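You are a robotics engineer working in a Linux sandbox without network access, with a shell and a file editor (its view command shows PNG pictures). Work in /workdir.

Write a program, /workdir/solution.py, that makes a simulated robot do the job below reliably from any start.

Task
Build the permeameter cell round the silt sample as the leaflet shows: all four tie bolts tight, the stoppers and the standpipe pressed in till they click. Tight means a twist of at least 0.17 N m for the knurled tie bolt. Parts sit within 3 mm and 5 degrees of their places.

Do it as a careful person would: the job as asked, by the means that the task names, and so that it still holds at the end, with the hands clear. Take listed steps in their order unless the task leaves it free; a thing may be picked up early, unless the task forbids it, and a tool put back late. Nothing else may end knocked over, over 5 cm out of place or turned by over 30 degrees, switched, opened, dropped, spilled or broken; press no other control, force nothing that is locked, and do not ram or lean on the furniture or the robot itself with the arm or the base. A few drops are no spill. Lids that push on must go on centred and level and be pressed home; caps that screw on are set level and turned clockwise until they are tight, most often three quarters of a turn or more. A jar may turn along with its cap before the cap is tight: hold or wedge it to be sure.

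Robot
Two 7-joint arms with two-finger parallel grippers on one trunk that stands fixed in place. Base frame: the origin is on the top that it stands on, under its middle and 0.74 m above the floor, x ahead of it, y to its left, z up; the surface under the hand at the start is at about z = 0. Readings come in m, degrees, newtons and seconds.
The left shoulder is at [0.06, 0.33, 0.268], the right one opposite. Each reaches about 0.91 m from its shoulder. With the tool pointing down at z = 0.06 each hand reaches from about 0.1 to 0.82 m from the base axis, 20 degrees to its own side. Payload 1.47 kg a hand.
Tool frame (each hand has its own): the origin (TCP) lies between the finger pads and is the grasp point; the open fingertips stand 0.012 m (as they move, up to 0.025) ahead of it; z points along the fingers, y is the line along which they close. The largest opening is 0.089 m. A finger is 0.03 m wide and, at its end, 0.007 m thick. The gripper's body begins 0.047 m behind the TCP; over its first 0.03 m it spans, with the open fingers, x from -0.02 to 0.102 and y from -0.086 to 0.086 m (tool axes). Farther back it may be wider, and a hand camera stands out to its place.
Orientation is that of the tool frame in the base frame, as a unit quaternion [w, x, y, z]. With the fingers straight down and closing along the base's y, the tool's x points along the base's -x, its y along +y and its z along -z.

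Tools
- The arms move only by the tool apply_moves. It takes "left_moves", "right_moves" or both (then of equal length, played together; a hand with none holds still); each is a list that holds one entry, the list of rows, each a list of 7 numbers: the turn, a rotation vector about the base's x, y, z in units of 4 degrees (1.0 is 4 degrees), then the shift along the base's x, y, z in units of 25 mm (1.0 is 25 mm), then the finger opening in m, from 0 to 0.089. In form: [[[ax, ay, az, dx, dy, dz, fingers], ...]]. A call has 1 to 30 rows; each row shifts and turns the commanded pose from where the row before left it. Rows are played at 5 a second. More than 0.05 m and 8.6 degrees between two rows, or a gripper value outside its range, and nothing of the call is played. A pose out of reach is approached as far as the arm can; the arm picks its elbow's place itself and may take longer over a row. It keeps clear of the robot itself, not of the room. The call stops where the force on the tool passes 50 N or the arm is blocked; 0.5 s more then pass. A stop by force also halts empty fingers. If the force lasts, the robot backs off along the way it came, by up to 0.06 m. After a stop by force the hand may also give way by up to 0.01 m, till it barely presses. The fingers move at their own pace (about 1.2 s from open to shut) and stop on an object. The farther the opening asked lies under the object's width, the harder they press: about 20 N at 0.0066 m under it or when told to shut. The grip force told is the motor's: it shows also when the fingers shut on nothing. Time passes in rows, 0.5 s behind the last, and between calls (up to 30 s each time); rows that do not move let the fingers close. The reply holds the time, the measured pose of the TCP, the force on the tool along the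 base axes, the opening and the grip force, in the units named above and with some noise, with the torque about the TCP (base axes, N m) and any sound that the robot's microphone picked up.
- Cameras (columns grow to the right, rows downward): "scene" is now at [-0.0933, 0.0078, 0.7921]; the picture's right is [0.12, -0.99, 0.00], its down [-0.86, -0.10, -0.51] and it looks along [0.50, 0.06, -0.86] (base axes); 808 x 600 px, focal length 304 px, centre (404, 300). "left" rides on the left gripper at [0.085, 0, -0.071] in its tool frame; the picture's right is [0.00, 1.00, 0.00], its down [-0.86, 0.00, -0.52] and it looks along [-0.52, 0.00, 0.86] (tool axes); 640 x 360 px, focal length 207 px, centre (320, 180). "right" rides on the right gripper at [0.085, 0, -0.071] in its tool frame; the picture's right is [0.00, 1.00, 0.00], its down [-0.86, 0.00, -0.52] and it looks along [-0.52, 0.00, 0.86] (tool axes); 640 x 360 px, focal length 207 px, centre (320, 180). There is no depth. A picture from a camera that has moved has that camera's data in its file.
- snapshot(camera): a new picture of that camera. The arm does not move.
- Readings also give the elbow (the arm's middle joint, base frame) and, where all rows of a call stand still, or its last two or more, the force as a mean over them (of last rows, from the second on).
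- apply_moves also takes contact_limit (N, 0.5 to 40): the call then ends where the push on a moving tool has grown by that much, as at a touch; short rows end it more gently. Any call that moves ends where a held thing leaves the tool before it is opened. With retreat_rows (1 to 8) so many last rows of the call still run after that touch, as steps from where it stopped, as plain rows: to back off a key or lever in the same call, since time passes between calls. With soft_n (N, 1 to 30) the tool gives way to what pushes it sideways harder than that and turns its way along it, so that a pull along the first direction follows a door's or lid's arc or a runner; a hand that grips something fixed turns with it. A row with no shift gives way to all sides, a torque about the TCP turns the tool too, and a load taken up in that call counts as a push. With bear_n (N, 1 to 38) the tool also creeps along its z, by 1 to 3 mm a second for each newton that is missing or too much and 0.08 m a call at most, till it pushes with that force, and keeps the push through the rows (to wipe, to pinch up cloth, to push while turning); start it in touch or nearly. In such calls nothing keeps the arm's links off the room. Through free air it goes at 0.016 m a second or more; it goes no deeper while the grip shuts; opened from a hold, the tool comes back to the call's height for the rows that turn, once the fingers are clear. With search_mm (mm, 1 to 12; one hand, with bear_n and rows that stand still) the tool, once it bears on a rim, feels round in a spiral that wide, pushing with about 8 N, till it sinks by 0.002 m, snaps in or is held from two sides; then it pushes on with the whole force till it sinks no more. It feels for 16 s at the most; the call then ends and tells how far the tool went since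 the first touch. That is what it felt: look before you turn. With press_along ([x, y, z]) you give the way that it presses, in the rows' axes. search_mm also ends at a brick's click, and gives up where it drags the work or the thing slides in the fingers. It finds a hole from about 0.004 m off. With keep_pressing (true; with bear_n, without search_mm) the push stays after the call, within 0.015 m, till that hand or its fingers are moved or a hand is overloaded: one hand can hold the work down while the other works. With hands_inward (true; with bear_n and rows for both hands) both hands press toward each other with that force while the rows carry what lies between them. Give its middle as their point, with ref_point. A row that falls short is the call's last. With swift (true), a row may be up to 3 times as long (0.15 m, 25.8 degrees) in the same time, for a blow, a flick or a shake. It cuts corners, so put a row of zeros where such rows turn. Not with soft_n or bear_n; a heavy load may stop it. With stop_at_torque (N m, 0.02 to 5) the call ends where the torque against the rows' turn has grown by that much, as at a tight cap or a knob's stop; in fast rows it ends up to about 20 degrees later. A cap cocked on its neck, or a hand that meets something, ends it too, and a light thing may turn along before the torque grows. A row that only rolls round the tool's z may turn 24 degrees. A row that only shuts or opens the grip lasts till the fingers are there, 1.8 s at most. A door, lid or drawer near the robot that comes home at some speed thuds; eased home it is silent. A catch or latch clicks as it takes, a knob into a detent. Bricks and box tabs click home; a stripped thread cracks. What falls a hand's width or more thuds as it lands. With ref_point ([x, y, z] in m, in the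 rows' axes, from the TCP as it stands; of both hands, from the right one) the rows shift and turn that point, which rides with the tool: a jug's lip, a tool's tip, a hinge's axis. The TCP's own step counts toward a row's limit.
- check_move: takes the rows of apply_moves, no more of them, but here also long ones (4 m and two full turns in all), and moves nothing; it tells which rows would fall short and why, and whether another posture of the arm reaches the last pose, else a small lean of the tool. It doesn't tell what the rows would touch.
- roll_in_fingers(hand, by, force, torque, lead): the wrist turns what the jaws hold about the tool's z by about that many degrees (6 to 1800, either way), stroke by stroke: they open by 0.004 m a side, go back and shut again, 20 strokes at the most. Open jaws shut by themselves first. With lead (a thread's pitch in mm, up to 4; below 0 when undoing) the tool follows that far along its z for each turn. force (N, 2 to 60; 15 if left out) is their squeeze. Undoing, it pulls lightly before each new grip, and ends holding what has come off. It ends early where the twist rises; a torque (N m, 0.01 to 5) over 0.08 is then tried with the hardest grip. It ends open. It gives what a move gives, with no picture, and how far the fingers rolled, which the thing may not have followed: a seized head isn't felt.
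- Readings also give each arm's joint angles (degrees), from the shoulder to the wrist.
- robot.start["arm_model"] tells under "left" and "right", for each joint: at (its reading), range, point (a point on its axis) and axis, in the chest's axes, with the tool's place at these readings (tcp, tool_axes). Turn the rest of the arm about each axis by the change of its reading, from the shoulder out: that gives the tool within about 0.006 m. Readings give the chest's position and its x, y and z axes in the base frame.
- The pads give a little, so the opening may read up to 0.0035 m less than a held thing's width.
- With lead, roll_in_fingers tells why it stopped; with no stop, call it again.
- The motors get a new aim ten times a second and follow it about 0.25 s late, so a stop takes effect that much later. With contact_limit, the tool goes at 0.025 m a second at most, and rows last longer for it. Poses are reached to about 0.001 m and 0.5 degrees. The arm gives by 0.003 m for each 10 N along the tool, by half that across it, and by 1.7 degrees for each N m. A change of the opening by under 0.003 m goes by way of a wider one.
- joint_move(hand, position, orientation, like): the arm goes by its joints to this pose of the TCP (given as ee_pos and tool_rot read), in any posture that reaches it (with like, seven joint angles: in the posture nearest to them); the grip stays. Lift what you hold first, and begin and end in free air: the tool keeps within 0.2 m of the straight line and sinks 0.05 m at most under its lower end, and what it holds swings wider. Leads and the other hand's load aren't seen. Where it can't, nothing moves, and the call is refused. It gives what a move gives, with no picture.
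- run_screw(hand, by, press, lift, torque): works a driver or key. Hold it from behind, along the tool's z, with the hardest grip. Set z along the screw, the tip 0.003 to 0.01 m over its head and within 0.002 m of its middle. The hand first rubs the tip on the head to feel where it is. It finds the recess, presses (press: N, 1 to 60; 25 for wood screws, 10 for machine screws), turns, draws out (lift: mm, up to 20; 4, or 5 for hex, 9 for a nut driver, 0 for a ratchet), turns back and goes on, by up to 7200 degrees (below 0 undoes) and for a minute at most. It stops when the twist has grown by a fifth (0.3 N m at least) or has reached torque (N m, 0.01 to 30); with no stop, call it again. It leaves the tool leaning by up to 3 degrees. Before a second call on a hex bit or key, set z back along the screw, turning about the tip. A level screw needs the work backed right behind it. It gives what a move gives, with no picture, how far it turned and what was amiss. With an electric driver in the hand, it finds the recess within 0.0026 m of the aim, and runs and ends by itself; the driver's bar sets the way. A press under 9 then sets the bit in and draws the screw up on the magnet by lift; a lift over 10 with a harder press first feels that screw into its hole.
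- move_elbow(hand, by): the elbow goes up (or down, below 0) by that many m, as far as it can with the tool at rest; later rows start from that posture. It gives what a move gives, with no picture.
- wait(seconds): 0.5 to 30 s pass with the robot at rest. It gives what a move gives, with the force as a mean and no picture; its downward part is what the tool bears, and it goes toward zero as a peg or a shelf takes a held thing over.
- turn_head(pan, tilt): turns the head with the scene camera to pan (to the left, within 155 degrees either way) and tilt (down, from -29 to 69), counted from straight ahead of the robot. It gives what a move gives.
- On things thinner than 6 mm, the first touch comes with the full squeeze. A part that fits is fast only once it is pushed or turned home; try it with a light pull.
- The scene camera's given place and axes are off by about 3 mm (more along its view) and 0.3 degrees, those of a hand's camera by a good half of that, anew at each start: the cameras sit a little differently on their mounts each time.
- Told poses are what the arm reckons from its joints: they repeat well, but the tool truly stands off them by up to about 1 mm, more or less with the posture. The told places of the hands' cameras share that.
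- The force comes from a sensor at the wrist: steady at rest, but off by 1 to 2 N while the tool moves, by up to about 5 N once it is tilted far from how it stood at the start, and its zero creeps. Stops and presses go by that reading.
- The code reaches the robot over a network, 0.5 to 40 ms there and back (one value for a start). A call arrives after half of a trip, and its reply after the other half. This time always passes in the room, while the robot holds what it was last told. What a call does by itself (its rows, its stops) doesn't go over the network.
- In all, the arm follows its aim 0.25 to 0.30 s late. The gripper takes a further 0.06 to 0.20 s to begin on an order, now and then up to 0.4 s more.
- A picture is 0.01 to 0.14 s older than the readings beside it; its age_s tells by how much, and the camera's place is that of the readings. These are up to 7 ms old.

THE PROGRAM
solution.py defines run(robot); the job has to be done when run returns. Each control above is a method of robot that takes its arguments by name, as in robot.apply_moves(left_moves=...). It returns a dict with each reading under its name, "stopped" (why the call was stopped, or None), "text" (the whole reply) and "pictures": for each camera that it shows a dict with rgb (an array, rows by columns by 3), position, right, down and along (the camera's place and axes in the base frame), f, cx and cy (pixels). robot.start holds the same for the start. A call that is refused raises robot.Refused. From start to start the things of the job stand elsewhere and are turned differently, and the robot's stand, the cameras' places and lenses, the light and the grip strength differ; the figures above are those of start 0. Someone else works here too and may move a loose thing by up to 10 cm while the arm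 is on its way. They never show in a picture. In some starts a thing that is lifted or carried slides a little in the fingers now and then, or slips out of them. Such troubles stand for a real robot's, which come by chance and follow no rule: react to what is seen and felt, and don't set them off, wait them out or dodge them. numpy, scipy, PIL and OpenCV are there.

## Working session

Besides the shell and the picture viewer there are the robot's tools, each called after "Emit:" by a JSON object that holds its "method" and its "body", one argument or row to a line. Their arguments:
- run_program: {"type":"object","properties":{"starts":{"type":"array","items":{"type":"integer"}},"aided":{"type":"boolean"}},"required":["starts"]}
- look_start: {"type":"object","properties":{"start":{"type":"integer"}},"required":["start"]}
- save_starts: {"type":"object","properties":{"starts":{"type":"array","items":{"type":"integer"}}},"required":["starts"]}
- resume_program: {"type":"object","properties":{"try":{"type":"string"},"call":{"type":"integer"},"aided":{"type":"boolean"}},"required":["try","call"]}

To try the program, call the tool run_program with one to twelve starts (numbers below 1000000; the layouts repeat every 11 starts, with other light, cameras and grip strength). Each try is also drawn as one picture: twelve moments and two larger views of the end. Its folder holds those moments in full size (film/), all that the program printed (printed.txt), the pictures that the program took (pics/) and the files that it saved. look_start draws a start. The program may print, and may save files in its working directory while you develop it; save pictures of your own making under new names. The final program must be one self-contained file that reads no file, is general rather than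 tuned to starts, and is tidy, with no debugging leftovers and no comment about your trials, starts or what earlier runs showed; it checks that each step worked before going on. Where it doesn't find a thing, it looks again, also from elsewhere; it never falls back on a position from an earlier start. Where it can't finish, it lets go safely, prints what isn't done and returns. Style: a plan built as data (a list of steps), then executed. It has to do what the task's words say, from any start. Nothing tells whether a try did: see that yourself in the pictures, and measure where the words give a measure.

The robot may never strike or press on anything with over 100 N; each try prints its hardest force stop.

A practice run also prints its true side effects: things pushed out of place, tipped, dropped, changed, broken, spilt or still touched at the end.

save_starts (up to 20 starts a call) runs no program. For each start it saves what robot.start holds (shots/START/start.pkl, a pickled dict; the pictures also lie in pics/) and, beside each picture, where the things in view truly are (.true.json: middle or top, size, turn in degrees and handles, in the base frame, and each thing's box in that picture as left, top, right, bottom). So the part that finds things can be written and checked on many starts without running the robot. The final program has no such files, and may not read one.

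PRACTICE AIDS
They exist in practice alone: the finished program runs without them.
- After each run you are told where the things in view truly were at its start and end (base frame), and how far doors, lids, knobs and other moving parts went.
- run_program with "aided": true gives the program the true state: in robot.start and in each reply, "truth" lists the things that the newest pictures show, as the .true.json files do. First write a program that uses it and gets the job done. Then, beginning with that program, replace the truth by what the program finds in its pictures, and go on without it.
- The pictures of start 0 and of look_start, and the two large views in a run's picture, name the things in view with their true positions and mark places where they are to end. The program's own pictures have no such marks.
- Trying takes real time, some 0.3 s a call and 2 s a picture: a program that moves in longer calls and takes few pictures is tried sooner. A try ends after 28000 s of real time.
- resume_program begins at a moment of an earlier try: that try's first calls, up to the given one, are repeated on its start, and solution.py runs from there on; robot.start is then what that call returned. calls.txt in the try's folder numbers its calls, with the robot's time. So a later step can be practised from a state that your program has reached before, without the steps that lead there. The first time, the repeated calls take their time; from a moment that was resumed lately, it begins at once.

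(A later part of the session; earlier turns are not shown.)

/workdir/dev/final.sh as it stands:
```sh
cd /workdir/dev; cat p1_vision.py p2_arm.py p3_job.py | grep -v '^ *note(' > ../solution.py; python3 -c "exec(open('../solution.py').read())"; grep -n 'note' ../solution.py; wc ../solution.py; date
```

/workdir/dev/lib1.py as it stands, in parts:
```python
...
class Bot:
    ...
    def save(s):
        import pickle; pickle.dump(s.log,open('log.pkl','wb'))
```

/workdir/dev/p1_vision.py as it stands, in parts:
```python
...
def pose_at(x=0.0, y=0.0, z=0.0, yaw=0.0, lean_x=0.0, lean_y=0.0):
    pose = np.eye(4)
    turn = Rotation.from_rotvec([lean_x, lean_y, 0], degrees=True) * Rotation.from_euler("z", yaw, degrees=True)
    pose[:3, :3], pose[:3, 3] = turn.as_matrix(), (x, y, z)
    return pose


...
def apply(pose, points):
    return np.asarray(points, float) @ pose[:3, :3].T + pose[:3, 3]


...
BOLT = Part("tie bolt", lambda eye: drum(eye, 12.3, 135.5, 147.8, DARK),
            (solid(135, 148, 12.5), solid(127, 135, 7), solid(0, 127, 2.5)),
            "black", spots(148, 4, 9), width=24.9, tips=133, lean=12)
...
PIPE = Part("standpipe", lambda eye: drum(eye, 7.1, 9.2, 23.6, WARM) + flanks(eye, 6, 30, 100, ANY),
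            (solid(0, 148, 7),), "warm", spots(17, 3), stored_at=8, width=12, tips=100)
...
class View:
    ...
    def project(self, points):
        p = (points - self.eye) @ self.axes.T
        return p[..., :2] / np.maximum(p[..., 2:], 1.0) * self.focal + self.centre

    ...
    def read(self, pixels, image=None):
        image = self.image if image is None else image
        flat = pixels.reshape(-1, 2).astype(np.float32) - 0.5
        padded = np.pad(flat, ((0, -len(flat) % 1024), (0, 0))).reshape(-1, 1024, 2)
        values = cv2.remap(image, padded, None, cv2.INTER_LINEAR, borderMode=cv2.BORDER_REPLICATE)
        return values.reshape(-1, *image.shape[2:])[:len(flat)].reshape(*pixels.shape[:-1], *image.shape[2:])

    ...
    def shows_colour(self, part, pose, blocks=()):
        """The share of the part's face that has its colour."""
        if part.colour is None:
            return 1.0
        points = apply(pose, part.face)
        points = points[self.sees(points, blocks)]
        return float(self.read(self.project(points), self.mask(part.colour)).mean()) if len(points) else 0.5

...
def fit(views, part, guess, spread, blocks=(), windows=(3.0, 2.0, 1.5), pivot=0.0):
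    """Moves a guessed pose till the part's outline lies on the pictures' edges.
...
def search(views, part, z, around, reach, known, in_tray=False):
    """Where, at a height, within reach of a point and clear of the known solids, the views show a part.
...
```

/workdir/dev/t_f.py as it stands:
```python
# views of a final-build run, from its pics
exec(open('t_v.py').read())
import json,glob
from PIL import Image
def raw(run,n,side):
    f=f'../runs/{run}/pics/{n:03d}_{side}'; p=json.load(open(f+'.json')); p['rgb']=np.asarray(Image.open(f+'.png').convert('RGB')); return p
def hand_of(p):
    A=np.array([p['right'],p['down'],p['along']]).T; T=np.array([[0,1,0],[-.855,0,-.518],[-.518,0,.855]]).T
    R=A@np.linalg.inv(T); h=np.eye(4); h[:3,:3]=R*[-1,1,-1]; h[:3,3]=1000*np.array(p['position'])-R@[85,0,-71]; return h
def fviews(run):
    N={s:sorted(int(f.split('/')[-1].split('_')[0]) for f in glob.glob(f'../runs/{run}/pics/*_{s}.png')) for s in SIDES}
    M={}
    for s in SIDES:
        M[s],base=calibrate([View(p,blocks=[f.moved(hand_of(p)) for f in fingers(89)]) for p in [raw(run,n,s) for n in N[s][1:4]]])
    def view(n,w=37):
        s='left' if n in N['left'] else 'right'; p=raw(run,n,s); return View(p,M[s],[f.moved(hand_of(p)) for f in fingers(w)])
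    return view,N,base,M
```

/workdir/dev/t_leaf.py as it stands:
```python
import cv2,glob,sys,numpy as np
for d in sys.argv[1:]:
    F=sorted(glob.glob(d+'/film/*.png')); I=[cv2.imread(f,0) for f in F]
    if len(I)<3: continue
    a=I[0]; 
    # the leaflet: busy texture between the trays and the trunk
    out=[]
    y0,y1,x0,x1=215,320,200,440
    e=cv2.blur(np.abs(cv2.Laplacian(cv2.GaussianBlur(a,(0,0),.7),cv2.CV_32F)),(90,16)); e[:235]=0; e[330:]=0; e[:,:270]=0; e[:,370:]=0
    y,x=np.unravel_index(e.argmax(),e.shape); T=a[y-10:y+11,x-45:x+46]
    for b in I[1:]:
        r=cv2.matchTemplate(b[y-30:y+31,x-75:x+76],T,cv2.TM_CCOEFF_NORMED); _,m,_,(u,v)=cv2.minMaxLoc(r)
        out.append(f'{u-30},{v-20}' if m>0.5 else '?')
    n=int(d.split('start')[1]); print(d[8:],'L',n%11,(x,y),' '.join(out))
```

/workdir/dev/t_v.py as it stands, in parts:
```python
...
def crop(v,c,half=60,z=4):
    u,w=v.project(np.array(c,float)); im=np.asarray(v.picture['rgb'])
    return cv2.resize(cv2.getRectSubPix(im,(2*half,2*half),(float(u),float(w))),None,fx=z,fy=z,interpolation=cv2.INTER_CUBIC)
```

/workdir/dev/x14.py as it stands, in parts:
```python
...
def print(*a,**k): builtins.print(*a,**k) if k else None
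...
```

View /tmp/m.png

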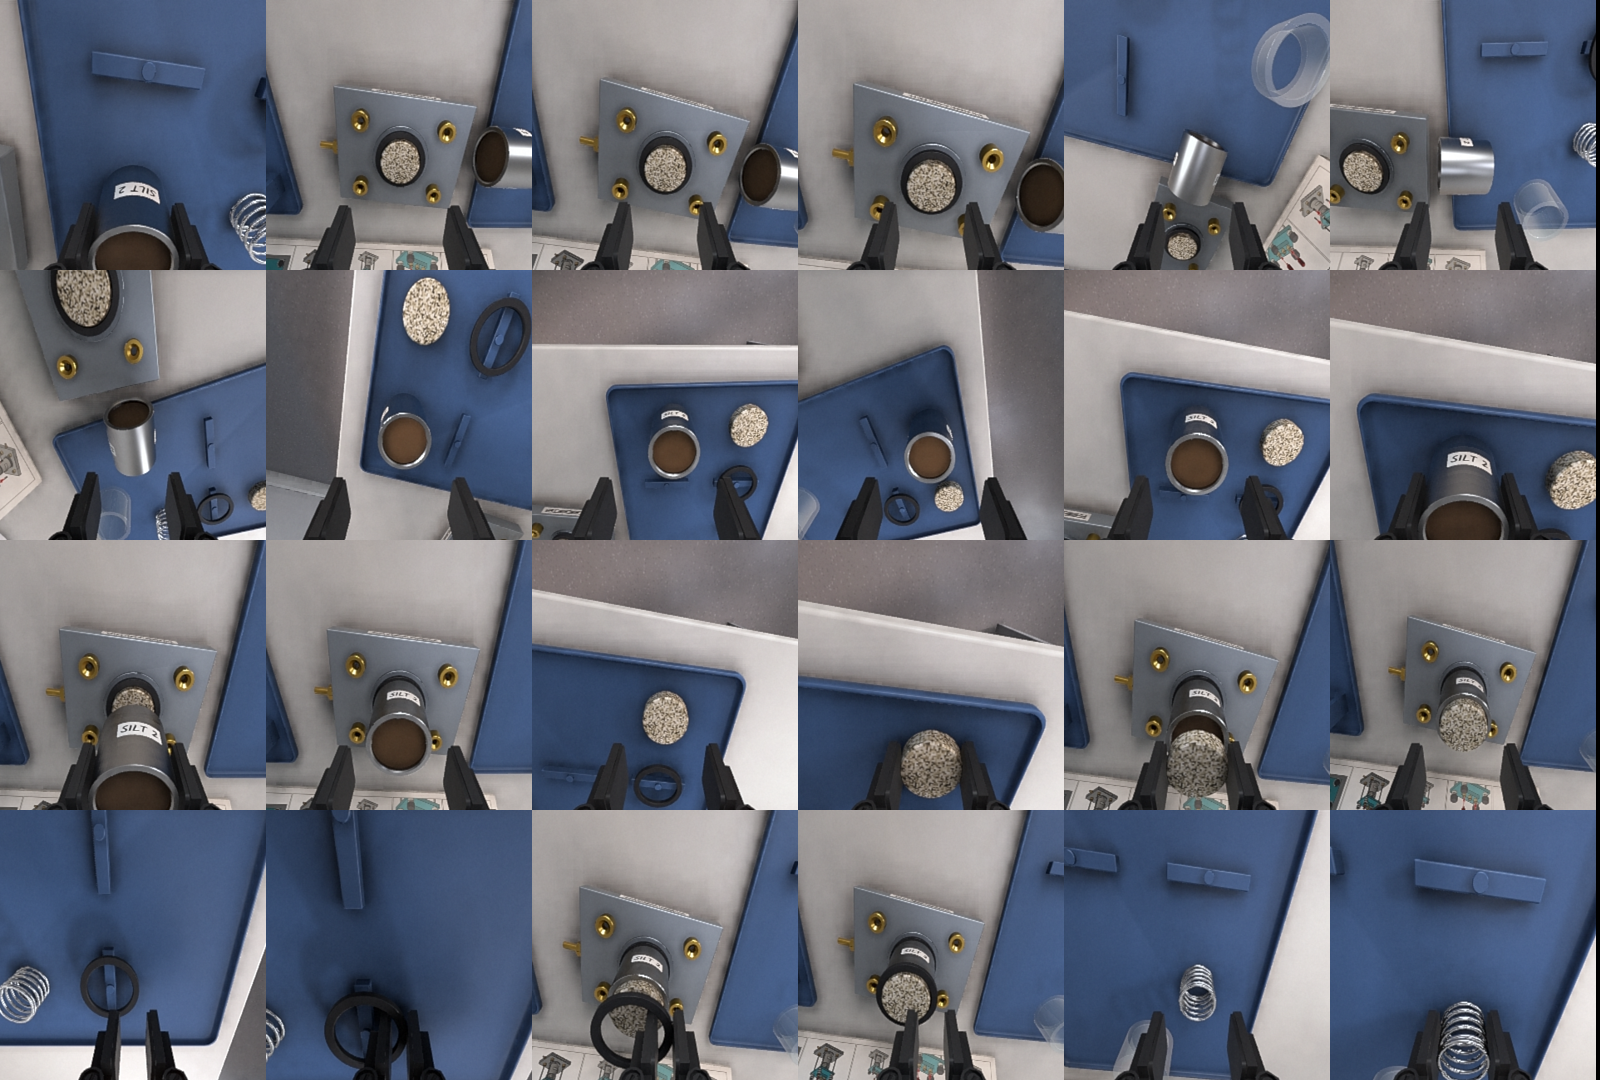

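```bash
cd /workdir/dev; grep -n "^PIPE" -A2 p1_vision.py; cat > t_b3.py <<'E'
exec(open('t_f.py').read())
def show(v,P):
    f=fit([v],PIPE,P,(2,2,.15,0,0,0),(),(2.,1.5)); px=v.read(v.project(apply(f.pose,PIPE.face))).mean(0); r,g,bb=px[:3]+2
    return f'm{f.match:.2f} s{f.seen:.1f} c{v.shows_colour(PIPE,f.pose):.2f} L{(r+g+bb)/3/v.white:.2f} w{(r-bb)/(r+bb):.2f}'
view,N,base,M=fviews('040_start4009')
P=pose_at(416,476,PIPE.stored_at)
for ns in [(32,35,37),(476,478,480),(508,512,514)]:
    V=[view(n,37 if n>100 else 89) for n in ns]; print(ns,[(round(s,2),p[:2,3]) for s,p in search(V,PIPE,PIPE.stored_at,(416,476),20,[])][:1],[show(v,P) for v in V])
for run in sorted(glob.glob('../runs/0[34][90]_start40*')):
    run=run.split('/')[-1]; view,N,base,M=fviews(run); ns=N['left'][4:7]; V=[view(n,89) for n in ns]
    mid=np.array([470,base[1,3]+280]); hits=search(V,PIPE,PIPE.stored_at,mid,240,[],in_tray=True); hb=search(V,BOLT,BOLT.stored_at,mid,240,[],in_tray=True)
    print(run[-4:],[round(float(s),2) for s,p in hits[:3]],[show(v,hits[0][1]) for v in V],[round(float(s),2) for s,p in hb[:5]])
E
python3 t_b3.py
```

```text
305:PIPE = Part("standpipe", lambda eye: drum(eye, 7.1, 9.2, 23.6, WARM) + flanks(eye, 6, 30, 100, ANY),
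306-            (solid(0, 148, 7),), "warm", spots(17, 3), stored_at=8, width=12, tips=100)
307-
(32, 35, 37) [(np.float64(0.75), array([415.85, 475.99]))] ['m0.94 s1.0 c1.00 L0.42 w0.15', 'm0.74 s1.0 c1.00 L0.49 w0.17', 'm0.68 s1.0 c0.80 L0.49 w0.07']
(476, 478, 480) [(np.float64(0.62), array([415.4 , 476.34]))] ['m0.00 s0.0 c0.50 L0.19 w-0.06', 'm0.77 s0.8 c1.00 L0.43 w0.15', 'm0.62 s1.0 c0.66 L0.50 w0.06']
(508, 512, 514) [(np.float64(0.81), array([415.22, 477.17]))] ['m0.67 s1.0 c0.96 L0.58 w0.09', 'm0.70 s1.0 c1.00 L0.49 w0.12', 'm0.71 s1.0 c1.00 L0.70 w0.25']
4000 [0.92, 0.69, 0.48] ['m1.00 s0.7 c1.00 L0.46 w0.20', 'm1.00 s1.0 c1.00 L0.62 w0.15', 'm0.81 s1.0 c1.00 L0.51 w0.10'] [0.97, 0.97, 0.95, 0.82, 0.3]
4001 [0.84, 0.64, 0.53] ['m1.00 s0.5 c1.00 L0.30 w0.26', 'm0.98 s1.0 c1.00 L0.52 w0.17', 'm0.73 s1.0 c1.00 L0.43 w0.19'] [0.98, 0.97, 0.97, 0.93, 0.27]
4002 [0.96, 0.62, 0.38] ['m1.00 s1.0 c1.00 L0.45 w0.20', 'm0.93 s1.0 c1.00 L0.58 w0.19', 'm0.97 s1.0 c0.98 L0.59 w0.06'] [0.98, 0.98, 0.95, 0.92, 0.34]
4003 [0.95, 0.64, 0.56] ['m0.96 s0.9 c1.00 L0.40 w0.19', 'm0.98 s1.0 c1.00 L0.55 w0.15', 'm0.94 s1.0 c1.00 L0.62 w0.10'] [0.98, 0.97, 0.93, 0.89, 0.31]
4004 [0.97, 0.6, 0.57] ['m0.96 s1.0 c1.00 L0.45 w0.21', 'm0.98 s1.0 c1.00 L0.58 w0.14', 'm0.96 s1.0 c1.00 L0.54 w0.06'] [0.99, 0.96, 0.95, 0.85, 0.26]
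4005 [0.98, 0.72, 0.49] ['m0.96 s0.8 c1.00 L0.38 w0.22', 'm1.00 s1.0 c1.00 L0.58 w0.17', 'm0.98 s1.0 c1.00 L0.51 w0.10'] [0.98, 0.97, 0.94, 0.83, 0.3]
4006 [0.86, 0.8, 0.61] ['m1.00 s0.4 c1.00 L0.40 w0.20', 'm0.98 s1.0 c1.00 L0.53 w0.12', 'm0.70 s1.0 c1.00 L0.45 w0.15'] [0.96, 0.94, 0.92, 0.86, 0.29]
4007 [1.0, 0.64, 0.45] ['m1.00 s1.0 c1.00 L0.44 w0.19', 'm0.96 s1.0 c1.00 L0.55 w0.16', 'm0.99 s1.0 c1.00 L0.59 w0.09'] [0.99, 0.96, 0.95, 0.87, 0.28]
4008 [0.84, 0.67, 0.57] ['m0.95 s1.0 c1.00 L0.52 w0.19', 'm0.89 s1.0 c1.00 L0.58 w0.19', 'm0.68 s1.0 c1.00 L0.62 w0.07'] [0.96, 0.95, 0.92, 0.9, 0.28]
4009 [0.74, 0.63, 0.56] ['m0.94 s1.0 c1.00 L0.42 w0.15', 'm0.76 s1.0 c1.00 L0.49 w0.17', 'm0.69 s1.0 c0.80 L0.49 w0.07'] [0.9, 0.81, 0.79, 0.77, 0.28]
4010 [0.88, 0.82, 0.65] ['m1.00 s0.2 c1.00 L0.40 w0.23', 'm0.98 s1.0 c1.00 L0.51 w0.17', 'm0.70 s1.0 c1.00 L0.56 w0.18'] [0.99, 0.97, 0.92, 0.87, 0.28]
4011 [0.86, 0.7, 0.51] ['m0.98 s0.8 c1.00 L0.40 w0.20', 'm1.00 s1.0 c1.00 L0.55 w0.14', 'm0.69 s1.0 c1.00 L0.49 w0.11'] [0.99, 0.99, 0.93, 0.82, 0.3]
```

```bash
cd /workdir/dev; sh final.sh; awk 'length>130{print FILENAME": "FNR": "length}' ../solution.py; cp ../solution.py final_041.py; diff final_039.py final_041.py
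```

```text
 1851 11013 90574 ../solution.py
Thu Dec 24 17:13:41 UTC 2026
310a311,318
> def cast_of(pixels):
>     """A picture's colour cast: the tint of its whitest pixels, and of the light ones that are like them."""
>     tints = pixels / np.maximum(pixels.mean(1, keepdims=True), 1)
>     whitest = pixels.min(1) >= np.percentile(pixels.min(1), 96.7)
>     even = pixels / np.median(tints[whitest], axis=0)
>     return np.median(tints[whitest | (np.ptp(even, axis=1) < 0.2 * even.max(1)) & (even.min(1) > 90)], axis=0)
> 
> 
320,321d327
<         pale = some[(np.ptp(some, axis=1) < 0.22 * some.max(1)) & (some.max(1) < 250) & (some.min(1) > 90)]
<         cast = np.median(pale / pale.mean(1, keepdims=True), axis=0) if len(pale) > 50 else np.ones(3)
324c330
<         self.image = np.dstack([rgb / cast.astype(np.float32), np.minimum(1.5 * roughness, 50)])
---
>         self.image = np.dstack([rgb / cast_of(some[some.max(1) < 250]), np.minimum(1.5 * roughness, 50)])
1391c1397
<                 break
---
>                 return False
1403c1409
<         return False
---
>         return thing.is_plain       # three other views have just shown it in its holder
```

Emit:
{"method": "run_program", "body": {
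  "starts": [4009,5000,5001,5002,5003,5004]
}}

```text
start 4009: the program ran to its end; ended at 1005 s after 474 calls; force stops 0; side effects: none; picture: runs/041_start4009/film.png
truly, at the start (base frame, m): permeameter base middle [0.473, 0.179, 0.017], turned 102.0 degrees; porous stone middle [0.577, -0.027, 0.011], turned 91.0 degrees; rubber gasket middle [0.499, -0.028, 0.015], turned 91.0 degrees; sample ring middle [0.417, -0.029, 0.032], turned 91.0 degrees; porous stone middle [0.578, -0.131, 0.011], turned 91.0 degrees; rubber gasket middle [0.5, -0.132, 0.015], turned 91.0 degrees; cell spring middle [0.418, -0.133, 0.021], turned 91.0 degrees; cell collar middle [0.339, -0.082, 0.026], turned 91.0 degrees; cell head plate middle [0.567, 0.419, 0.023], turned 91.0 degrees; bolt bush middle [0.478, 0.336, 0.013], turned 91.0 degrees; bolt bush middle [0.477, 0.39, 0.013], turned 91.0 degrees; knurled tie bolt middle [0.344, 0.334, 0.078], turned 91.0 degrees; knurled tie bolt middle [0.343, 0.388, 0.078], turned 91.0 degrees; knurled tie bolt middle [0.342, 0.442, 0.078], turned 91.0 degrees; knurled tie bolt middle [0.341, 0.496, 0.078], turned 91.0 degrees; tie bolt tray middle [0.463, 0.417, 0.063], turned 91.0 degrees
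truly, at the end (base frame, m): permeameter base middle [0.473, 0.179, 0.017], turned 101.0 degrees; rubber gasket middle [0.476, 0.168, 0.027], turned -60.0 degrees; sample ring middle [0.475, 0.168, 0.058], turned 101.0 degrees; porous stone middle [0.476, 0.167, 0.088], turned 97.0 degrees; rubber gasket middle [0.476, 0.168, 0.088], turned -40.0 degrees; cell collar middle [0.476, 0.167, 0.113], turned -8.0 degrees; cell head plate middle [0.475, 0.167, 0.148], turned -79.0 degrees; bolt bush middle [0.433, 0.206, 0.146], turned 75.0 degrees; bolt bush middle [0.518, 0.129, 0.146], turned 79.0 degrees; bolt bush middle [0.451, 0.116, 0.146], turned 107.0 degrees; bolt bush middle [0.5, 0.219, 0.146], turned 107.0 degrees; knurled tie bolt middle [0.5, 0.22, 0.099], turned -154.0 degrees; knurled tie bolt middle [0.451, 0.116, 0.099], turned 165.0 degrees; knurled tie bolt middle [0.433, 0.206, 0.099], turned 179.0 degrees; knurled tie bolt middle [0.518, 0.13, 0.099], turned 151.0 degrees; bleed stopper middle [0.48, 0.144, 0.171], turned 38.0 degrees
The cell is built.

start 5000: the program ran to its end; ended at 1095 s after 496 calls; force stops 0; side effects: none; picture: runs/041_start5000/film.png
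truly, at the start (base frame, m): permeameter base middle [0.492, 0.056, 0.017], turned 57.0 degrees; porous stone middle [0.598, -0.169, 0.011], turned 89.0 degrees; rubber gasket middle [0.52, -0.168, 0.015], turned 89.0 degrees; sample ring middle [0.438, -0.167, 0.032], turned 89.0 degrees; porous stone middle [0.596, -0.273, 0.011], turned 89.0 degrees; rubber gasket middle [0.518, -0.272, 0.015], turned 89.0 degrees; cell spring middle [0.436, -0.271, 0.021], turned 89.0 degrees; cell collar middle [0.359, -0.217, 0.026], turned 89.0 degrees; cell head plate middle [0.576, 0.368, 0.023], turned 86.0 degrees; bolt bush middle [0.481, 0.293, 0.013], turned 86.0 degrees; bolt bush middle [0.484, 0.347, 0.013], turned 86.0 degrees; bolt bush middle [0.488, 0.401, 0.013], turned 86.0 degrees; bolt bush middle [0.492, 0.455, 0.013], turned 86.0 degrees; knurled tie bolt middle [0.347, 0.302, 0.078], turned 86.0 degrees; knurled tie bolt middle [0.351, 0.356, 0.078], turned 86.0 degrees; knurled tie bolt middle [0.354, 0.41, 0.078], turned 86.0 degrees
truly, at the end (base frame, m): permeameter base middle [0.492, 0.056, 0.017], turned 57.0 degrees; rubber gasket middle [0.485, 0.047, 0.027], turned 43.0 degrees; sample ring middle [0.486, 0.047, 0.058], turned 57.0 degrees; porous stone middle [0.486, 0.047, 0.088], turned 88.0 degrees; rubber gasket middle [0.486, 0.047, 0.088], turned 5.0 degrees; cell collar middle [0.486, 0.047, 0.113], turned 89.0 degrees; cell head plate middle [0.486, 0.047, 0.148], turned 57.0 degrees; bolt bush middle [0.489, -0.01, 0.146], turned -13.0 degrees; bolt bush middle [0.54, 0.067, 0.146], turned 80.0 degrees; bolt bush middle [0.432, 0.026, 0.146], turned 40.0 degrees; knurled tie bolt middle [0.539, 0.066, 0.099], turned -6.0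 degrees; knurled tie bolt middle [0.432, 0.026, 0.099], turned 172.0 degrees; knurled tie bolt middle [0.489, -0.011, 0.099], turned 135.0 degrees; knurled tie bolt middle [0.482, 0.104, 0.099], turned 112.0 degrees; bleed stopper middle [0.499, 0.067, 0.171], turned 168.0 degrees; bleed stopper middle [0.473, 0.027, 0.171], turned 161.0 degrees
The cell is built.

start 5001: the program ran to its end; ended at 1207 s after 545 calls; force stops 0; side effects: none; picture: runs/041_start5001/film.png
truly, at the start (base frame, m): permeameter base middle [0.428, -0.026, 0.017], turned 72.0 degrees; porous stone middle [0.588, -0.284, 0.011], turned 86.0 degrees; rubber gasket middle [0.51, -0.278, 0.015], turned 86.0 degrees; sample ring middle [0.428, -0.273, 0.032], turned 86.0 degrees; porous stone middle [0.581, -0.387, 0.011], turned 86.0 degrees; rubber gasket middle [0.503, -0.382, 0.015], turned 86.0 degrees; cell spring middle [0.421, -0.376, 0.021], turned 86.0 degrees; cell collar middle [0.347, -0.319, 0.026], turned 86.0 degrees; cell head plate middle [0.571, 0.245, 0.023], turned 86.0 degrees; bolt bush middle [0.475, 0.171, 0.013], turned 86.0 degrees; bolt bush middle [0.479, 0.225, 0.013], turned 86.0 degrees; bolt bush middle [0.483, 0.278, 0.013], turned 86.0 degrees; bolt bush middle [0.487, 0.332, 0.013], turned 86.0 degrees; knurled tie bolt middle [0.341, 0.181, 0.078], turned 86.0 degrees; knurled tie bolt middle [0.345, 0.235, 0.078], turned 86.0 degrees; knurled tie bolt middle [0.35, 0.289, 0.078], turned 86.0 degrees
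truly, at the end (base frame, m): permeameter base middle [0.428, -0.027, 0.017], turned 72.0 degrees; porous stone middle [0.425, -0.037, 0.088], turned 131.0 degrees; rubber gasket middle [0.424, -0.036, 0.088], turned 7.0 degrees; sample ring middle [0.424, -0.037, 0.058], turned 72.0 degrees; rubber gasket middle [0.424, -0.037, 0.027], turned 59.0 degrees; cell collar middle [0.425, -0.037, 0.113], turned 86.0 degrees; cell head plate middle [0.426, -0.037, 0.148], turned 72.0 degrees; bolt bush middle [0.443, -0.091, 0.146], turned 49.0 degrees; bolt bush middle [0.472, -0.004, 0.146], turned 94.0 degrees; bolt bush middle [0.378, -0.07, 0.146], turned 96.0 degrees; knurled tie bolt middle [0.443, -0.091, 0.099], turned -11.0 degrees; knurled tie bolt middle [0.406, 0.017, 0.099], turned -8.0 degrees; knurled tie bolt middle [0.471, -0.004, 0.099], turned -4.0 degrees; knurled tie bolt middle [0.378, -0.07, 0.099], turned 178.0 degrees; bleed stopper middle [0.433, -0.014, 0.171], turned 116.0 degrees; bleed stopper middle [0.418, -0.06, 0.171], turned 62.0 degrees
lay the lower stone: the porous stone is not where it was
The cell is built.

start 5002: the program ran to its end; ended at 1012 s after 461 calls; force stops 0; side effects: none; picture: runs/041_start5002/film.png
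truly, at the start (base frame, m): permeameter base middle [0.453, -0.074, 0.017], turned 71.0 degrees; porous stone middle [0.588, -0.299, 0.011], turned 91.0 degrees; rubber gasket middle [0.51, -0.301, 0.015], turned 91.0 degrees; sample ring middle [0.428, -0.303, 0.032], turned 91.0 degrees; porous stone middle [0.591, -0.403, 0.011], turned 91.0 degrees; rubber gasket middle [0.513, -0.405, 0.015], turned 91.0 degrees; cell spring middle [0.431, -0.407, 0.021], turned 91.0 degrees; cell collar middle [0.352, -0.357, 0.026], turned 91.0 degrees; cell head plate middle [0.575, 0.265, 0.023], turned 89.0 degrees; bolt bush middle [0.483, 0.186, 0.013], turned 89.0 degrees; bolt bush middle [0.484, 0.24, 0.013], turned 89.0 degrees; bolt bush middle [0.485, 0.294, 0.013], turned 89.0 degrees; bolt bush middle [0.487, 0.348, 0.013], turned 89.0 degrees; knurled tie bolt middle [0.349, 0.189, 0.078], turned 89.0 degrees; knurled tie bolt middle [0.35, 0.243, 0.078], turned 89.0 degrees; knurled tie bolt middle [0.351, 0.297, 0.078], turned 89.0 degrees
truly, at the end (base frame, m): permeameter base middle [0.453, -0.074, 0.017], turned 71.0 degrees; rubber gasket middle [0.45, -0.085, 0.027], turned 56.0 degrees; sample ring middle [0.45, -0.084, 0.058], turned 71.0 degrees; porous stone middle [0.45, -0.083, 0.088], turned 89.0 degrees; rubber gasket middle [0.45, -0.084, 0.088], turned 5.0 degrees; cell collar middle [0.45, -0.084, 0.113], turned 91.0 degrees; cell head plate middle [0.451, -0.084, 0.148], turned 71.0 degrees; bolt bush middle [0.467, -0.139, 0.146], turned 53.0 degrees; bolt bush middle [0.497, -0.051, 0.146], turned 95.0 degrees; bolt bush middle [0.403, -0.117, 0.146], turned 95.0 degrees; knurled tie bolt middle [0.467, -0.139, 0.099], turned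 3.0 degrees; knurled tie bolt middle [0.432, -0.03, 0.099], turned -20.0 degrees; knurled tie bolt middle [0.497, -0.052, 0.099], turned -1.0 degrees; knurled tie bolt middle [0.402, -0.117, 0.099], turned -177.0 degrees; bleed stopper middle [0.458, -0.061, 0.171], turned 6.0 degrees; bleed stopper middle [0.443, -0.106, 0.171], turned 82.0 degrees
The cell is built.

start 5003: the program ran to its end; ended at 968 s after 462 calls; force stops 0; side effects: none; picture: runs/041_start5003/film.png
truly, at the start (base frame, m): permeameter base middle [0.415, -0.042, 0.017], turned 72.0 degrees; porous stone middle [0.586, -0.263, 0.011], turned 93.0 degrees; rubber gasket middle [0.508, -0.267, 0.015], turned 93.0 degrees; sample ring middle [0.426, -0.271, 0.032], turned 93.0 degrees; porous stone middle [0.591, -0.367, 0.011], turned 93.0 degrees; rubber gasket middle [0.513, -0.371, 0.015], turned 93.0 degrees; cell spring middle [0.431, -0.375, 0.021], turned 93.0 degrees; cell collar middle [0.35, -0.326, 0.026], turned 93.0 degrees; cell head plate middle [0.57, 0.205, 0.023], turned 90.0 degrees; bolt bush middle [0.481, 0.124, 0.013], turned 90.0 degrees; bolt bush middle [0.48, 0.178, 0.013], turned 90.0 degrees; bolt bush middle [0.48, 0.232, 0.013], turned 90.0 degrees; bolt bush middle [0.48, 0.286, 0.013], turned 90.0 degrees; knurled tie bolt middle [0.347, 0.123, 0.078], turned 90.0 degrees; knurled tie bolt middle [0.346, 0.177, 0.078], turned 90.0 degrees; knurled tie bolt middle [0.346, 0.231, 0.078], turned 90.0 degrees
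truly, at the end (base frame, m): permeameter base middle [0.415, -0.041, 0.017], turned 72.0 degrees; rubber gasket middle [0.412, -0.051, 0.027], turned 57.0 degrees; sample ring middle [0.411, -0.051, 0.058], turned 72.0 degrees; porous stone middle [0.412, -0.05, 0.088], turned 92.0 degrees; rubber gasket middle [0.412, -0.05, 0.088], turned 6.0 degrees; cell collar middle [0.412, -0.051, 0.113], turned 92.0 degrees; cell head plate middle [0.412, -0.051, 0.148], turned 71.0 degrees; bolt bush middle [0.429, -0.106, 0.146], turned 51.0 degrees; bolt bush middle [0.458, -0.019, 0.146], turned 83.0 degrees; bolt bush middle [0.365, -0.084, 0.146], turned 94.0 degrees; knurled tie bolt middle [0.429, -0.106, 0.099], turned 17.0 degrees; knurled tie bolt middle [0.394, 0.003, 0.099], turned 7.0 degrees; knurled tie bolt middle [0.458, -0.019, 0.099], turned -3.0 degrees; knurled tie bolt middle [0.365, -0.085, 0.099], turned 12.0 degrees; bleed stopper middle [0.42, -0.028, 0.171], turned 8.0 degrees; bleed stopper middle [0.404, -0.074, 0.171], turned 83.0 degrees
The cell is built.

start 5004: the program ran to its end; ended at 1044 s after 494 calls; force stops 0; side effects: none; picture: runs/041_start5004/film.png
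truly, at the start (base frame, m): permeameter base middle [0.444, 0.059, 0.017], turned 83.0 degrees; porous stone middle [0.581, -0.184, 0.011], turned 91.0 degrees; rubber gasket middle [0.504, -0.185, 0.015], turned 91.0 degrees; sample ring middle [0.422, -0.187, 0.032], turned 91.0 degrees; porous stone middle [0.584, -0.288, 0.011], turned 91.0 degrees; rubber gasket middle [0.506, -0.289, 0.015], turned 91.0 degrees; cell spring middle [0.424, -0.291, 0.021], turned 91.0 degrees; cell collar middle [0.345, -0.241, 0.026], turned 91.0 degrees; cell head plate middle [0.557, 0.336, 0.023], turned 90.0 degrees; bolt bush middle [0.467, 0.255, 0.013], turned 90.0 degrees; bolt bush middle [0.467, 0.309, 0.013], turned 90.0 degrees; bolt bush middle [0.467, 0.363, 0.013], turned 90.0 degrees; bolt bush middle [0.467, 0.417, 0.013], turned 90.0 degrees; knurled tie bolt middle [0.333, 0.255, 0.078], turned 90.0 degrees; knurled tie bolt middle [0.333, 0.309, 0.078], turned 90.0 degrees; knurled tie bolt middle [0.333, 0.363, 0.078], turned 90.0 degrees
truly, at the end (base frame, m): permeameter base middle [0.444, 0.059, 0.017], turned 83.0 degrees; rubber gasket middle [0.442, 0.048, 0.027], turned -9.0 degrees; sample ring middle [0.443, 0.048, 0.058], turned 83.0 degrees; porous stone middle [0.443, 0.049, 0.088], turned 90.0 degrees; rubber gasket middle [0.444, 0.049, 0.088], turned 5.0 degrees; cell collar middle [0.443, 0.048, 0.113], turned 91.0 degrees; cell head plate middle [0.443, 0.047, 0.148], turned 83.0 degrees; bolt bush middle [0.471, -0.002, 0.146], turned 63.0 degrees; bolt bush middle [0.415, 0.098, 0.146], turned 66.0 degrees; bolt bush middle [0.482, 0.089, 0.146], turned 91.0 degrees; bolt bush middle [0.403, 0.006, 0.146], turned 97.0 degrees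; knurled tie bolt middle [0.47, -0.002, 0.099], turned -13.0 degrees; knurled tie bolt middle [0.482, 0.089, 0.099], turned 3.0 degrees; knurled tie bolt middle [0.403, 0.006, 0.099], turned -168.0 degrees; knurled tie bolt middle [0.415, 0.098, 0.099], turned 171.0 degrees; bleed stopper middle [0.446, 0.071, 0.171], turned 22.0 degrees
tighten the bolts: the fingers met something on their way round a knob
The cell is built.
```

Emit:
{"method": "run_program", "body": {
  "starts": [5005,5006,5007,5008,5009,5010]
}}

```text
start 5005: the program ran to its end; ended at 1041 s after 499 calls; force stops 0; side effects: none; picture: runs/042_start5005/film.png
truly, at the start (base frame, m): permeameter base middle [0.477, -0.078, 0.017], turned 107.0 degrees; porous stone middle [0.592, -0.291, 0.011], turned 85.0 degrees; rubber gasket middle [0.514, -0.285, 0.015], turned 85.0 degrees; sample ring middle [0.433, -0.278, 0.032], turned 85.0 degrees; porous stone middle [0.584, -0.395, 0.011], turned 85.0 degrees; rubber gasket middle [0.506, -0.389, 0.015], turned 85.0 degrees; cell spring middle [0.424, -0.382, 0.021], turned 85.0 degrees; cell collar middle [0.351, -0.324, 0.026], turned 85.0 degrees; cell head plate middle [0.583, 0.177, 0.023], turned 90.0 degrees; bolt bush middle [0.493, 0.096, 0.013], turned 90.0 degrees; bolt bush middle [0.493, 0.15, 0.013], turned 90.0 degrees; bolt bush middle [0.493, 0.204, 0.013], turned 90.0 degrees; bolt bush middle [0.493, 0.258, 0.013], turned 90.0 degrees; knurled tie bolt middle [0.359, 0.097, 0.078], turned 90.0 degrees; knurled tie bolt middle [0.359, 0.151, 0.078], turned 90.0 degrees; knurled tie bolt middle [0.359, 0.205, 0.078], turned 90.0 degrees
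truly, at the end (base frame, m): permeameter base middle [0.477, -0.078, 0.017], turned 106.0 degrees; rubber gasket middle [0.48, -0.087, 0.027], turned -61.0 degrees; sample ring middle [0.48, -0.088, 0.058], turned 107.0 degrees; porous stone middle [0.481, -0.088, 0.088], turned 85.0 degrees; rubber gasket middle [0.481, -0.088, 0.088], turned 5.0 degrees; cell collar middle [0.48, -0.089, 0.113], turned 85.0 degrees; cell head plate middle [0.481, -0.089, 0.148], turned -74.0 degrees; bolt bush middle [0.435, -0.054, 0.146], turned 89.0 degrees; bolt bush middle [0.526, -0.123, 0.146], turned 64.0 degrees; bolt bush middle [0.461, -0.143, 0.146], turned 160.0 degrees; bolt bush middle [0.5, -0.035, 0.146], turned 112.0 degrees; knurled tie bolt middle [0.435, -0.054, 0.099], turned 81.0 degrees; knurled tie bolt middle [0.526, -0.123, 0.099], turned 71.0 degrees; knurled tie bolt middle [0.461, -0.142, 0.099], turned 24.0 degrees; knurled tie bolt middle [0.5, -0.035, 0.099], turned 24.0 degrees; bleed stopper middle [0.487, -0.112, 0.171], turned 45.0 degrees
The cell is built.

start 5006: the program ran to its end; ended at 1212 s after 567 calls; force stops 0; side effects: none; picture: runs/042_start5006/film.png
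truly, at the start (base frame, m): permeameter base middle [0.515, -0.032, 0.017], turned 64.0 degrees; porous stone middle [0.594, -0.262, 0.011], turned 87.0 degrees; rubber gasket middle [0.516, -0.258, 0.015], turned 87.0 degrees; sample ring middle [0.434, -0.254, 0.032], turned 87.0 degrees; porous stone middle [0.589, -0.366, 0.011], turned 87.0 degrees; rubber gasket middle [0.511, -0.362, 0.015], turned 87.0 degrees; cell spring middle [0.429, -0.358, 0.021], turned 87.0 degrees; cell collar middle [0.354, -0.302, 0.026], turned 87.0 degrees; cell head plate middle [0.575, 0.238, 0.023], turned 88.0 degrees; bolt bush middle [0.483, 0.16, 0.013], turned 88.0 degrees; bolt bush middle [0.485, 0.214, 0.013], turned 88.0 degrees; bolt bush middle [0.486, 0.268, 0.013], turned 88.0 degrees; bolt bush middle [0.488, 0.322, 0.013], turned 88.0 degrees; knurled tie bolt middle [0.349, 0.164, 0.078], turned 88.0 degrees; knurled tie bolt middle [0.351, 0.218, 0.078], turned 88.0 degrees; knurled tie bolt middle [0.352, 0.272, 0.078], turned 88.0 degrees
truly, at the end (base frame, m): permeameter base middle [0.515, -0.032, 0.017], turned 64.0 degrees; rubber gasket middle [0.51, -0.042, 0.027], turned 52.0 degrees; sample ring middle [0.51, -0.042, 0.058], turned 151.0 degrees; rubber gasket middle [0.511, -0.041, 0.088], turned 6.0 degrees; cell collar middle [0.51, -0.043, 0.113], turned 87.0 degrees; cell head plate middle [0.511, -0.043, 0.148], turned 63.0 degrees; bolt bush middle [0.521, -0.099, 0.146], turned 41.0 degrees; bolt bush middle [0.46, -0.069, 0.146], turned 86.0 degrees; knurled tie bolt middle [0.521, -0.098, 0.099], turned -3.0 degrees; knurled tie bolt middle [0.5, 0.014, 0.099], turned -18.0 degrees; knurled tie bolt middle [0.561, -0.016,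 0.099], turned -9.0 degrees; knurled tie bolt middle [0.46, -0.069, 0.099], turned 2.0 degrees; bleed stopper middle [0.522, -0.021, 0.171], turned 110.0 degrees; bleed stopper middle [0.5, -0.064, 0.171], turned 58.0 degrees; standpipe middle [0.511, -0.043, 0.233], turned 87.0 degrees; tie bolt tray middle [0.471, 0.241, 0.063], turned 88.0 degrees
lay the lower stone: the right hand did not arrive (stopped in row 9 (right hand): the held thing left the tool; the commanded pose is now the measured one)
stand the sample ring: the right hand did not arrive (stopped in row 10 (right hand): the held thing left the tool; the commanded pose is now the measured one)
lay the upper stone: the fingers did not get the porous stone
The cell is built.

start 5007: the program ran to its end; ended at 1023 s after 474 calls; force stops 0; side effects: none; picture: runs/042_start5007/film.png
truly, at the start (base frame, m): permeameter base middle [0.511, -0.05, 0.017], turned 60.0 degrees; porous stone middle [0.595, -0.308, 0.011], turned 84.0 degrees; rubber gasket middle [0.518, -0.299, 0.015], turned 84.0 degrees; sample ring middle [0.436, -0.29, 0.032], turned 84.0 degrees; porous stone middle [0.584, -0.411, 0.011], turned 84.0 degrees; rubber gasket middle [0.506, -0.403, 0.015], turned 84.0 degrees; cell spring middle [0.425, -0.394, 0.021], turned 84.0 degrees; cell collar middle [0.353, -0.334, 0.026], turned 84.0 degrees; cell head plate middle [0.575, 0.259, 0.023], turned 84.0 degrees; bolt bush middle [0.477, 0.188, 0.013], turned 84.0 degrees; bolt bush middle [0.483, 0.241, 0.013], turned 84.0 degrees; bolt bush middle [0.488, 0.295, 0.013], turned 84.0 degrees; bolt bush middle [0.494, 0.349, 0.013], turned 84.0 degrees; knurled tie bolt middle [0.344, 0.201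, 0.078], turned 84.0 degrees; knurled tie bolt middle [0.35, 0.255, 0.078], turned 84.0 degrees; knurled tie bolt middle [0.355, 0.309, 0.078], turned 84.0 degrees
truly, at the end (base frame, m): permeameter base middle [0.511, -0.05, 0.017], turned 60.0 degrees; rubber gasket middle [0.505, -0.059, 0.027], turned 43.0 degrees; sample ring middle [0.506, -0.059, 0.058], turned 60.0 degrees; porous stone middle [0.505, -0.059, 0.088], turned 84.0 degrees; rubber gasket middle [0.505, -0.059, 0.088], turned 5.0 degrees; cell collar middle [0.505, -0.059, 0.113], turned 83.0 degrees; cell head plate middle [0.506, -0.059, 0.148], turned 60.0 degrees; bolt bush middle [0.511, -0.116, 0.146], turned 169.0 degrees; bolt bush middle [0.558, -0.037, 0.146], turned 81.0 degrees; bolt bush middle [0.453, -0.082, 0.146], turned 39.0 degrees; knurled tie bolt middle [0.511, -0.116, 0.099], turned -32.0 degrees; knurled tie bolt middle [0.499, -0.002, 0.099], turned -36.0 degrees; knurled tie bolt middle [0.558, -0.037, 0.099], turned -6.0 degrees; knurled tie bolt middle [0.453, -0.082, 0.099], turned -176.0 degrees; bleed stopper middle [0.518, -0.038, 0.171], turned 99.0 degrees; bleed stopper middle [0.494, -0.079, 0.171], turned 159.0 degrees
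The cell is built.

start 5008: the program ran to its end; ended at 1060 s after 503 calls; force stops 0; side effects: none; picture: runs/042_start5008/film.png
truly, at the start (base frame, m): permeameter base middle [0.468, 0.097, 0.017], turned 86.0 degrees; porous stone middle [0.593, -0.153, 0.011], turned 87.0 degrees; rubber gasket middle [0.515, -0.149, 0.015], turned 87.0 degrees; sample ring middle [0.433, -0.144, 0.032], turned 87.0 degrees; porous stone middle [0.587, -0.257, 0.011], turned 87.0 degrees; rubber gasket middle [0.509, -0.253, 0.015], turned 87.0 degrees; cell spring middle [0.427, -0.248, 0.021], turned 87.0 degrees; cell collar middle [0.352, -0.192, 0.026], turned 87.0 degrees; cell head plate middle [0.569, 0.345, 0.023], turned 90.0 degrees; bolt bush middle [0.48, 0.264, 0.013], turned 90.0 degrees; bolt bush middle [0.479, 0.318, 0.013], turned 90.0 degrees; bolt bush middle [0.479, 0.372, 0.013], turned 90.0 degrees; bolt bush middle [0.479, 0.426, 0.013], turned 90.0 degrees; knurled tie bolt middle [0.346, 0.264, 0.078], turned 90.0 degrees; knurled tie bolt middle [0.345, 0.318, 0.078], turned 90.0 degrees; knurled tie bolt middle [0.345, 0.372, 0.078], turned 90.0 degrees
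truly, at the end (base frame, m): permeameter base middle [0.468, 0.097, 0.017], turned 86.0 degrees; rubber gasket middle [0.467, 0.086, 0.027], turned 76.0 degrees; sample ring middle [0.466, 0.086, 0.058], turned 86.0 degrees; porous stone middle [0.467, 0.087, 0.088], turned 86.0 degrees; rubber gasket middle [0.467, 0.087, 0.088], turned 4.0 degrees; cell collar middle [0.468, 0.086, 0.113], turned 85.0 degrees; cell head plate middle [0.467, 0.087, 0.148], turned 86.0 degrees; bolt bush middle [0.498, 0.038, 0.146], turned 65.0 degrees; bolt bush middle [0.437, 0.135, 0.146], turned 61.0 degrees; bolt bush middle [0.504, 0.13, 0.146], turned 82.0 degrees; bolt bush middle [0.43, 0.043, 0.146], turned 108.0 degrees; knurled tie bolt middle [0.436, 0.134, 0.099], turned 0.0 degrees; knurled tie bolt middle [0.43, 0.043, 0.099], turned 7.0 degrees; knurled tie bolt middle [0.504, 0.129, 0.099], turned 179.0 degrees; knurled tie bolt middle [0.497, 0.038, 0.099], turned 171.0 degrees; bleed stopper middle [0.469, 0.111, 0.171], turned 23.0 degrees
The cell is built.

start 5009: the program ran to its end; ended at 1055 s after 488 calls; force stops 0; side effects: none; picture: runs/042_start5009/film.png
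truly, at the start (base frame, m): permeameter base middle [0.405, -0.064, 0.017], turned 85.0 degrees; porous stone middle [0.588, -0.244, 0.011], turned 91.0 degrees; rubber gasket middle [0.51, -0.246, 0.015], turned 91.0 degrees; sample ring middle [0.428, -0.248, 0.032], turned 91.0 degrees; porous stone middle [0.591, -0.348, 0.011], turned 91.0 degrees; rubber gasket middle [0.513, -0.35, 0.015], turned 91.0 degrees; cell spring middle [0.431, -0.352, 0.021], turned 91.0 degrees; cell collar middle [0.352, -0.302, 0.026], turned 91.0 degrees; cell head plate middle [0.585, 0.193, 0.023], turned 90.0 degrees; bolt bush middle [0.495, 0.112, 0.013], turned 90.0 degrees; bolt bush middle [0.495, 0.166, 0.013], turned 90.0 degrees; bolt bush middle [0.494, 0.22, 0.013], turned 90.0 degrees; bolt bush middle [0.494, 0.274, 0.013], turned 90.0 degrees; knurled tie bolt middle [0.361, 0.111, 0.078], turned 90.0 degrees; knurled tie bolt middle [0.361, 0.165, 0.078], turned 90.0 degrees; knurled tie bolt middle [0.36, 0.219, 0.078], turned 90.0 degrees
truly, at the end (base frame, m): permeameter base middle [0.405, -0.064, 0.017], turned 85.0 degrees; porous stone middle [0.404, -0.074, 0.088], turned 108.0 degrees; rubber gasket middle [0.404, -0.074, 0.027], turned 75.0 degrees; sample ring middle [0.404, -0.074, 0.058], turned 85.0 degrees; rubber gasket middle [0.404, -0.073, 0.088], turned 4.0 degrees; cell collar middle [0.403, -0.074, 0.113], turned 91.0 degrees; cell head plate middle [0.404, -0.074, 0.148], turned 85.0 degrees; bolt bush middle [0.374, -0.026, 0.146], turned 63.0 degrees; bolt bush middle [0.433, -0.123, 0.146], turned 65.0 degrees; bolt bush middle [0.366, -0.118, 0.146], turned 93.0 degrees; bolt bush middle [0.442, -0.032, 0.146], turned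 94.0 degrees; knurled tie bolt middle [0.374, -0.026, 0.099], turned 43.0 degrees; knurled tie bolt middle [0.434, -0.123, 0.099], turned 46.0 degrees; knurled tie bolt middle [0.366, -0.118, 0.099], turned 10.0 degrees; knurled tie bolt middle [0.442, -0.032, 0.099], turned 8.0 degrees; bleed stopper middle [0.402, -0.098, 0.171], turned 22.0 degrees
lay the lower stone: the fingers met something on their way round the porous stone
lay the upper stone: the porous stone is not where it was
The cell is built.

start 5010: the program ran to its end; ended at 1093 s after 524 calls; force stops 0; side effects: none; picture: runs/042_start5010/film.png
truly, at the start (base frame, m): permeameter base middle [0.473, 0.179, 0.017], turned 102.0 degrees; porous stone middle [0.577, -0.027, 0.011], turned 91.0 degrees; rubber gasket middle [0.499, -0.028, 0.015], turned 91.0 degrees; sample ring middle [0.417, -0.029, 0.032], turned 91.0 degrees; porous stone middle [0.578, -0.131, 0.011], turned 91.0 degrees; rubber gasket middle [0.5, -0.132, 0.015], turned 91.0 degrees; cell spring middle [0.418, -0.133, 0.021], turned 91.0 degrees; cell collar middle [0.339, -0.082, 0.026], turned 91.0 degrees; cell head plate middle [0.567, 0.419, 0.023], turned 91.0 degrees; bolt bush middle [0.478, 0.336, 0.013], turned 91.0 degrees; bolt bush middle [0.477, 0.39, 0.013], turned 91.0 degrees; bolt bush middle [0.476, 0.444, 0.013], turned 91.0 degrees; knurled tie bolt middle [0.344, 0.334, 0.078], turned 91.0 degrees; knurled tie bolt middle [0.343, 0.388, 0.078], turned 91.0 degrees; knurled tie bolt middle [0.342, 0.442, 0.078], turned 91.0 degrees; knurled tie bolt middle [0.341, 0.496, 0.078], turned 91.0 degrees
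truly, at the end (base frame, m): permeameter base middle [0.473, 0.179, 0.017], turned 101.0 degrees; rubber gasket middle [0.475, 0.168, 0.027], turned -61.0 degrees; sample ring middle [0.475, 0.168, 0.058], turned 101.0 degrees; porous stone middle [0.475, 0.168, 0.088], turned 89.0 degrees; rubber gasket middle [0.476, 0.168, 0.088], turned -38.0 degrees; cell collar middle [0.475, 0.167, 0.113], turned 113.0 degrees; cell head plate middle [0.475, 0.167, 0.148], turned -79.0 degrees; bolt bush middle [0.432, 0.206, 0.146], turned 80.0 degrees; bolt bush middle [0.517, 0.129, 0.146], turned 78.0 degrees; bolt bush middle [0.45, 0.116, 0.146], turned 98.0 degrees; bolt bush middle [0.5, 0.219, 0.146], turned 104.0 degrees; knurled tie bolt middle [0.5, 0.22, 0.099], turned -148.0 degrees; knurled tie bolt middle [0.451, 0.116, 0.099], turned 162.0 degrees; knurled tie bolt middle [0.433, 0.207, 0.099], turned 175.0 degrees; knurled tie bolt middle [0.518, 0.13, 0.099], turned 160.0 degrees; bleed stopper middle [0.479, 0.144, 0.171], turned 151.0 degrees
lay the lower stone: the porous stone is not where it was
The cell is built.
```

```bash
cd /workdir/dev; cmp ../solution.py final_041.py && echo same; python3 t_leaf.py ../runs/04[12]_start* 2>&1 | cut -c1-130; cd ../runs; python3 - <<'E'
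import glob
from PIL import Image, ImageDraw
ds=sorted(glob.glob('04[12]_start*'))
W=Image.new('RGB',(1600,1080))
for k,d in enumerate(ds):
    f=max(glob.glob(d+'/pics/*_left.png'),key=lambda f:int(f.split('/')[-1].split('_')[0]))
    i=Image.open(f).convert('RGB').crop((120,0,520,360)); ImageDraw.Draw(i).text((5,5),d[-4:],fill=(255,255,0)); W.paste(i,((k%4)*400,(k//4)*360))
W.save('/tmp/m.png')
fs=sorted(glob.glob('042_start5006/pics/*_right.png'),key=lambda f:int(f.split('/')[-1].split('_')[0]))[18:54]
W=Image.new('RGB',(1800,800))
for k,f in enumerate(fs):
    i=Image.open(f).convert('RGB').crop((170,20,470,320)).resize((200,200)); ImageDraw.Draw(i).text((5,5),f.split('/')[-1][:3],fill=(255,255,0)); W.paste(i,((k%9)*200,(k//9)*200))
W.save('/tmp/r.png')
E
```

```text
same
041_start4009 L 5 (np.int64(354), np.int64(253)) 0,0 0,0 0,0 0,0 0,0 0,0 0,0 0,0 0,0 0,0 0,0
041_start5000 L 6 (np.int64(352), np.int64(258)) 0,0 0,0 0,0 0,0 0,0 0,0 0,0 0,0 0,0 0,0 0,0
041_start5001 L 7 (np.int64(342), np.int64(249)) 0,0 0,0 0,0 0,0 0,0 0,0 0,0 0,0 0,0 0,0 0,0
041_start5002 L 8 (np.int64(304), np.int64(245)) 0,0 0,0 0,0 0,0 0,0 0,0 0,0 0,0 0,0 0,0 0,0
041_start5003 L 9 (np.int64(309), np.int64(258)) 0,0 0,0 0,0 0,0 0,0 0,0 0,0 0,0 0,0 0,0 0,0
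041_start5004 L 10 (np.int64(345), np.int64(259)) 0,0 0,0 0,0 0,0 0,0 0,0 0,0 0,0 0,0 0,0 0,0
042_start5005 L 0 (np.int64(292), np.int64(262)) 0,0 0,0 0,0 0,0 0,0 0,0 0,0 0,0 0,0 0,0 0,0
042_start5006 L 1 (np.int64(332), np.int64(249)) 0,0 0,0 0,0 0,0 0,0 0,0 0,0 0,0 0,0 0,0 0,0
042_start5007 L 2 (np.int64(312), np.int64(308)) 0,0 0,0 0,0 0,0 0,0 0,0 0,0 0,0 0,0 0,0 0,0
042_start5008 L 3 (np.int64(340), np.int64(264)) 0,0 0,0 0,0 0,0 0,0 0,0 0,0 0,0 0,0 0,0 0,0
042_start5009 L 4 (np.int64(312), np.int64(249)) 0,0 0,0 0,0 0,0 0,0 0,0 0,0 0,0 0,0 0,0 0,0
042_start5010 L 5 (np.int64(360), np.int64(264)) 0,0 0,0 0,0 0,0 0,0 0,0 0,0 0,0 0,0 0,0 0,0
```

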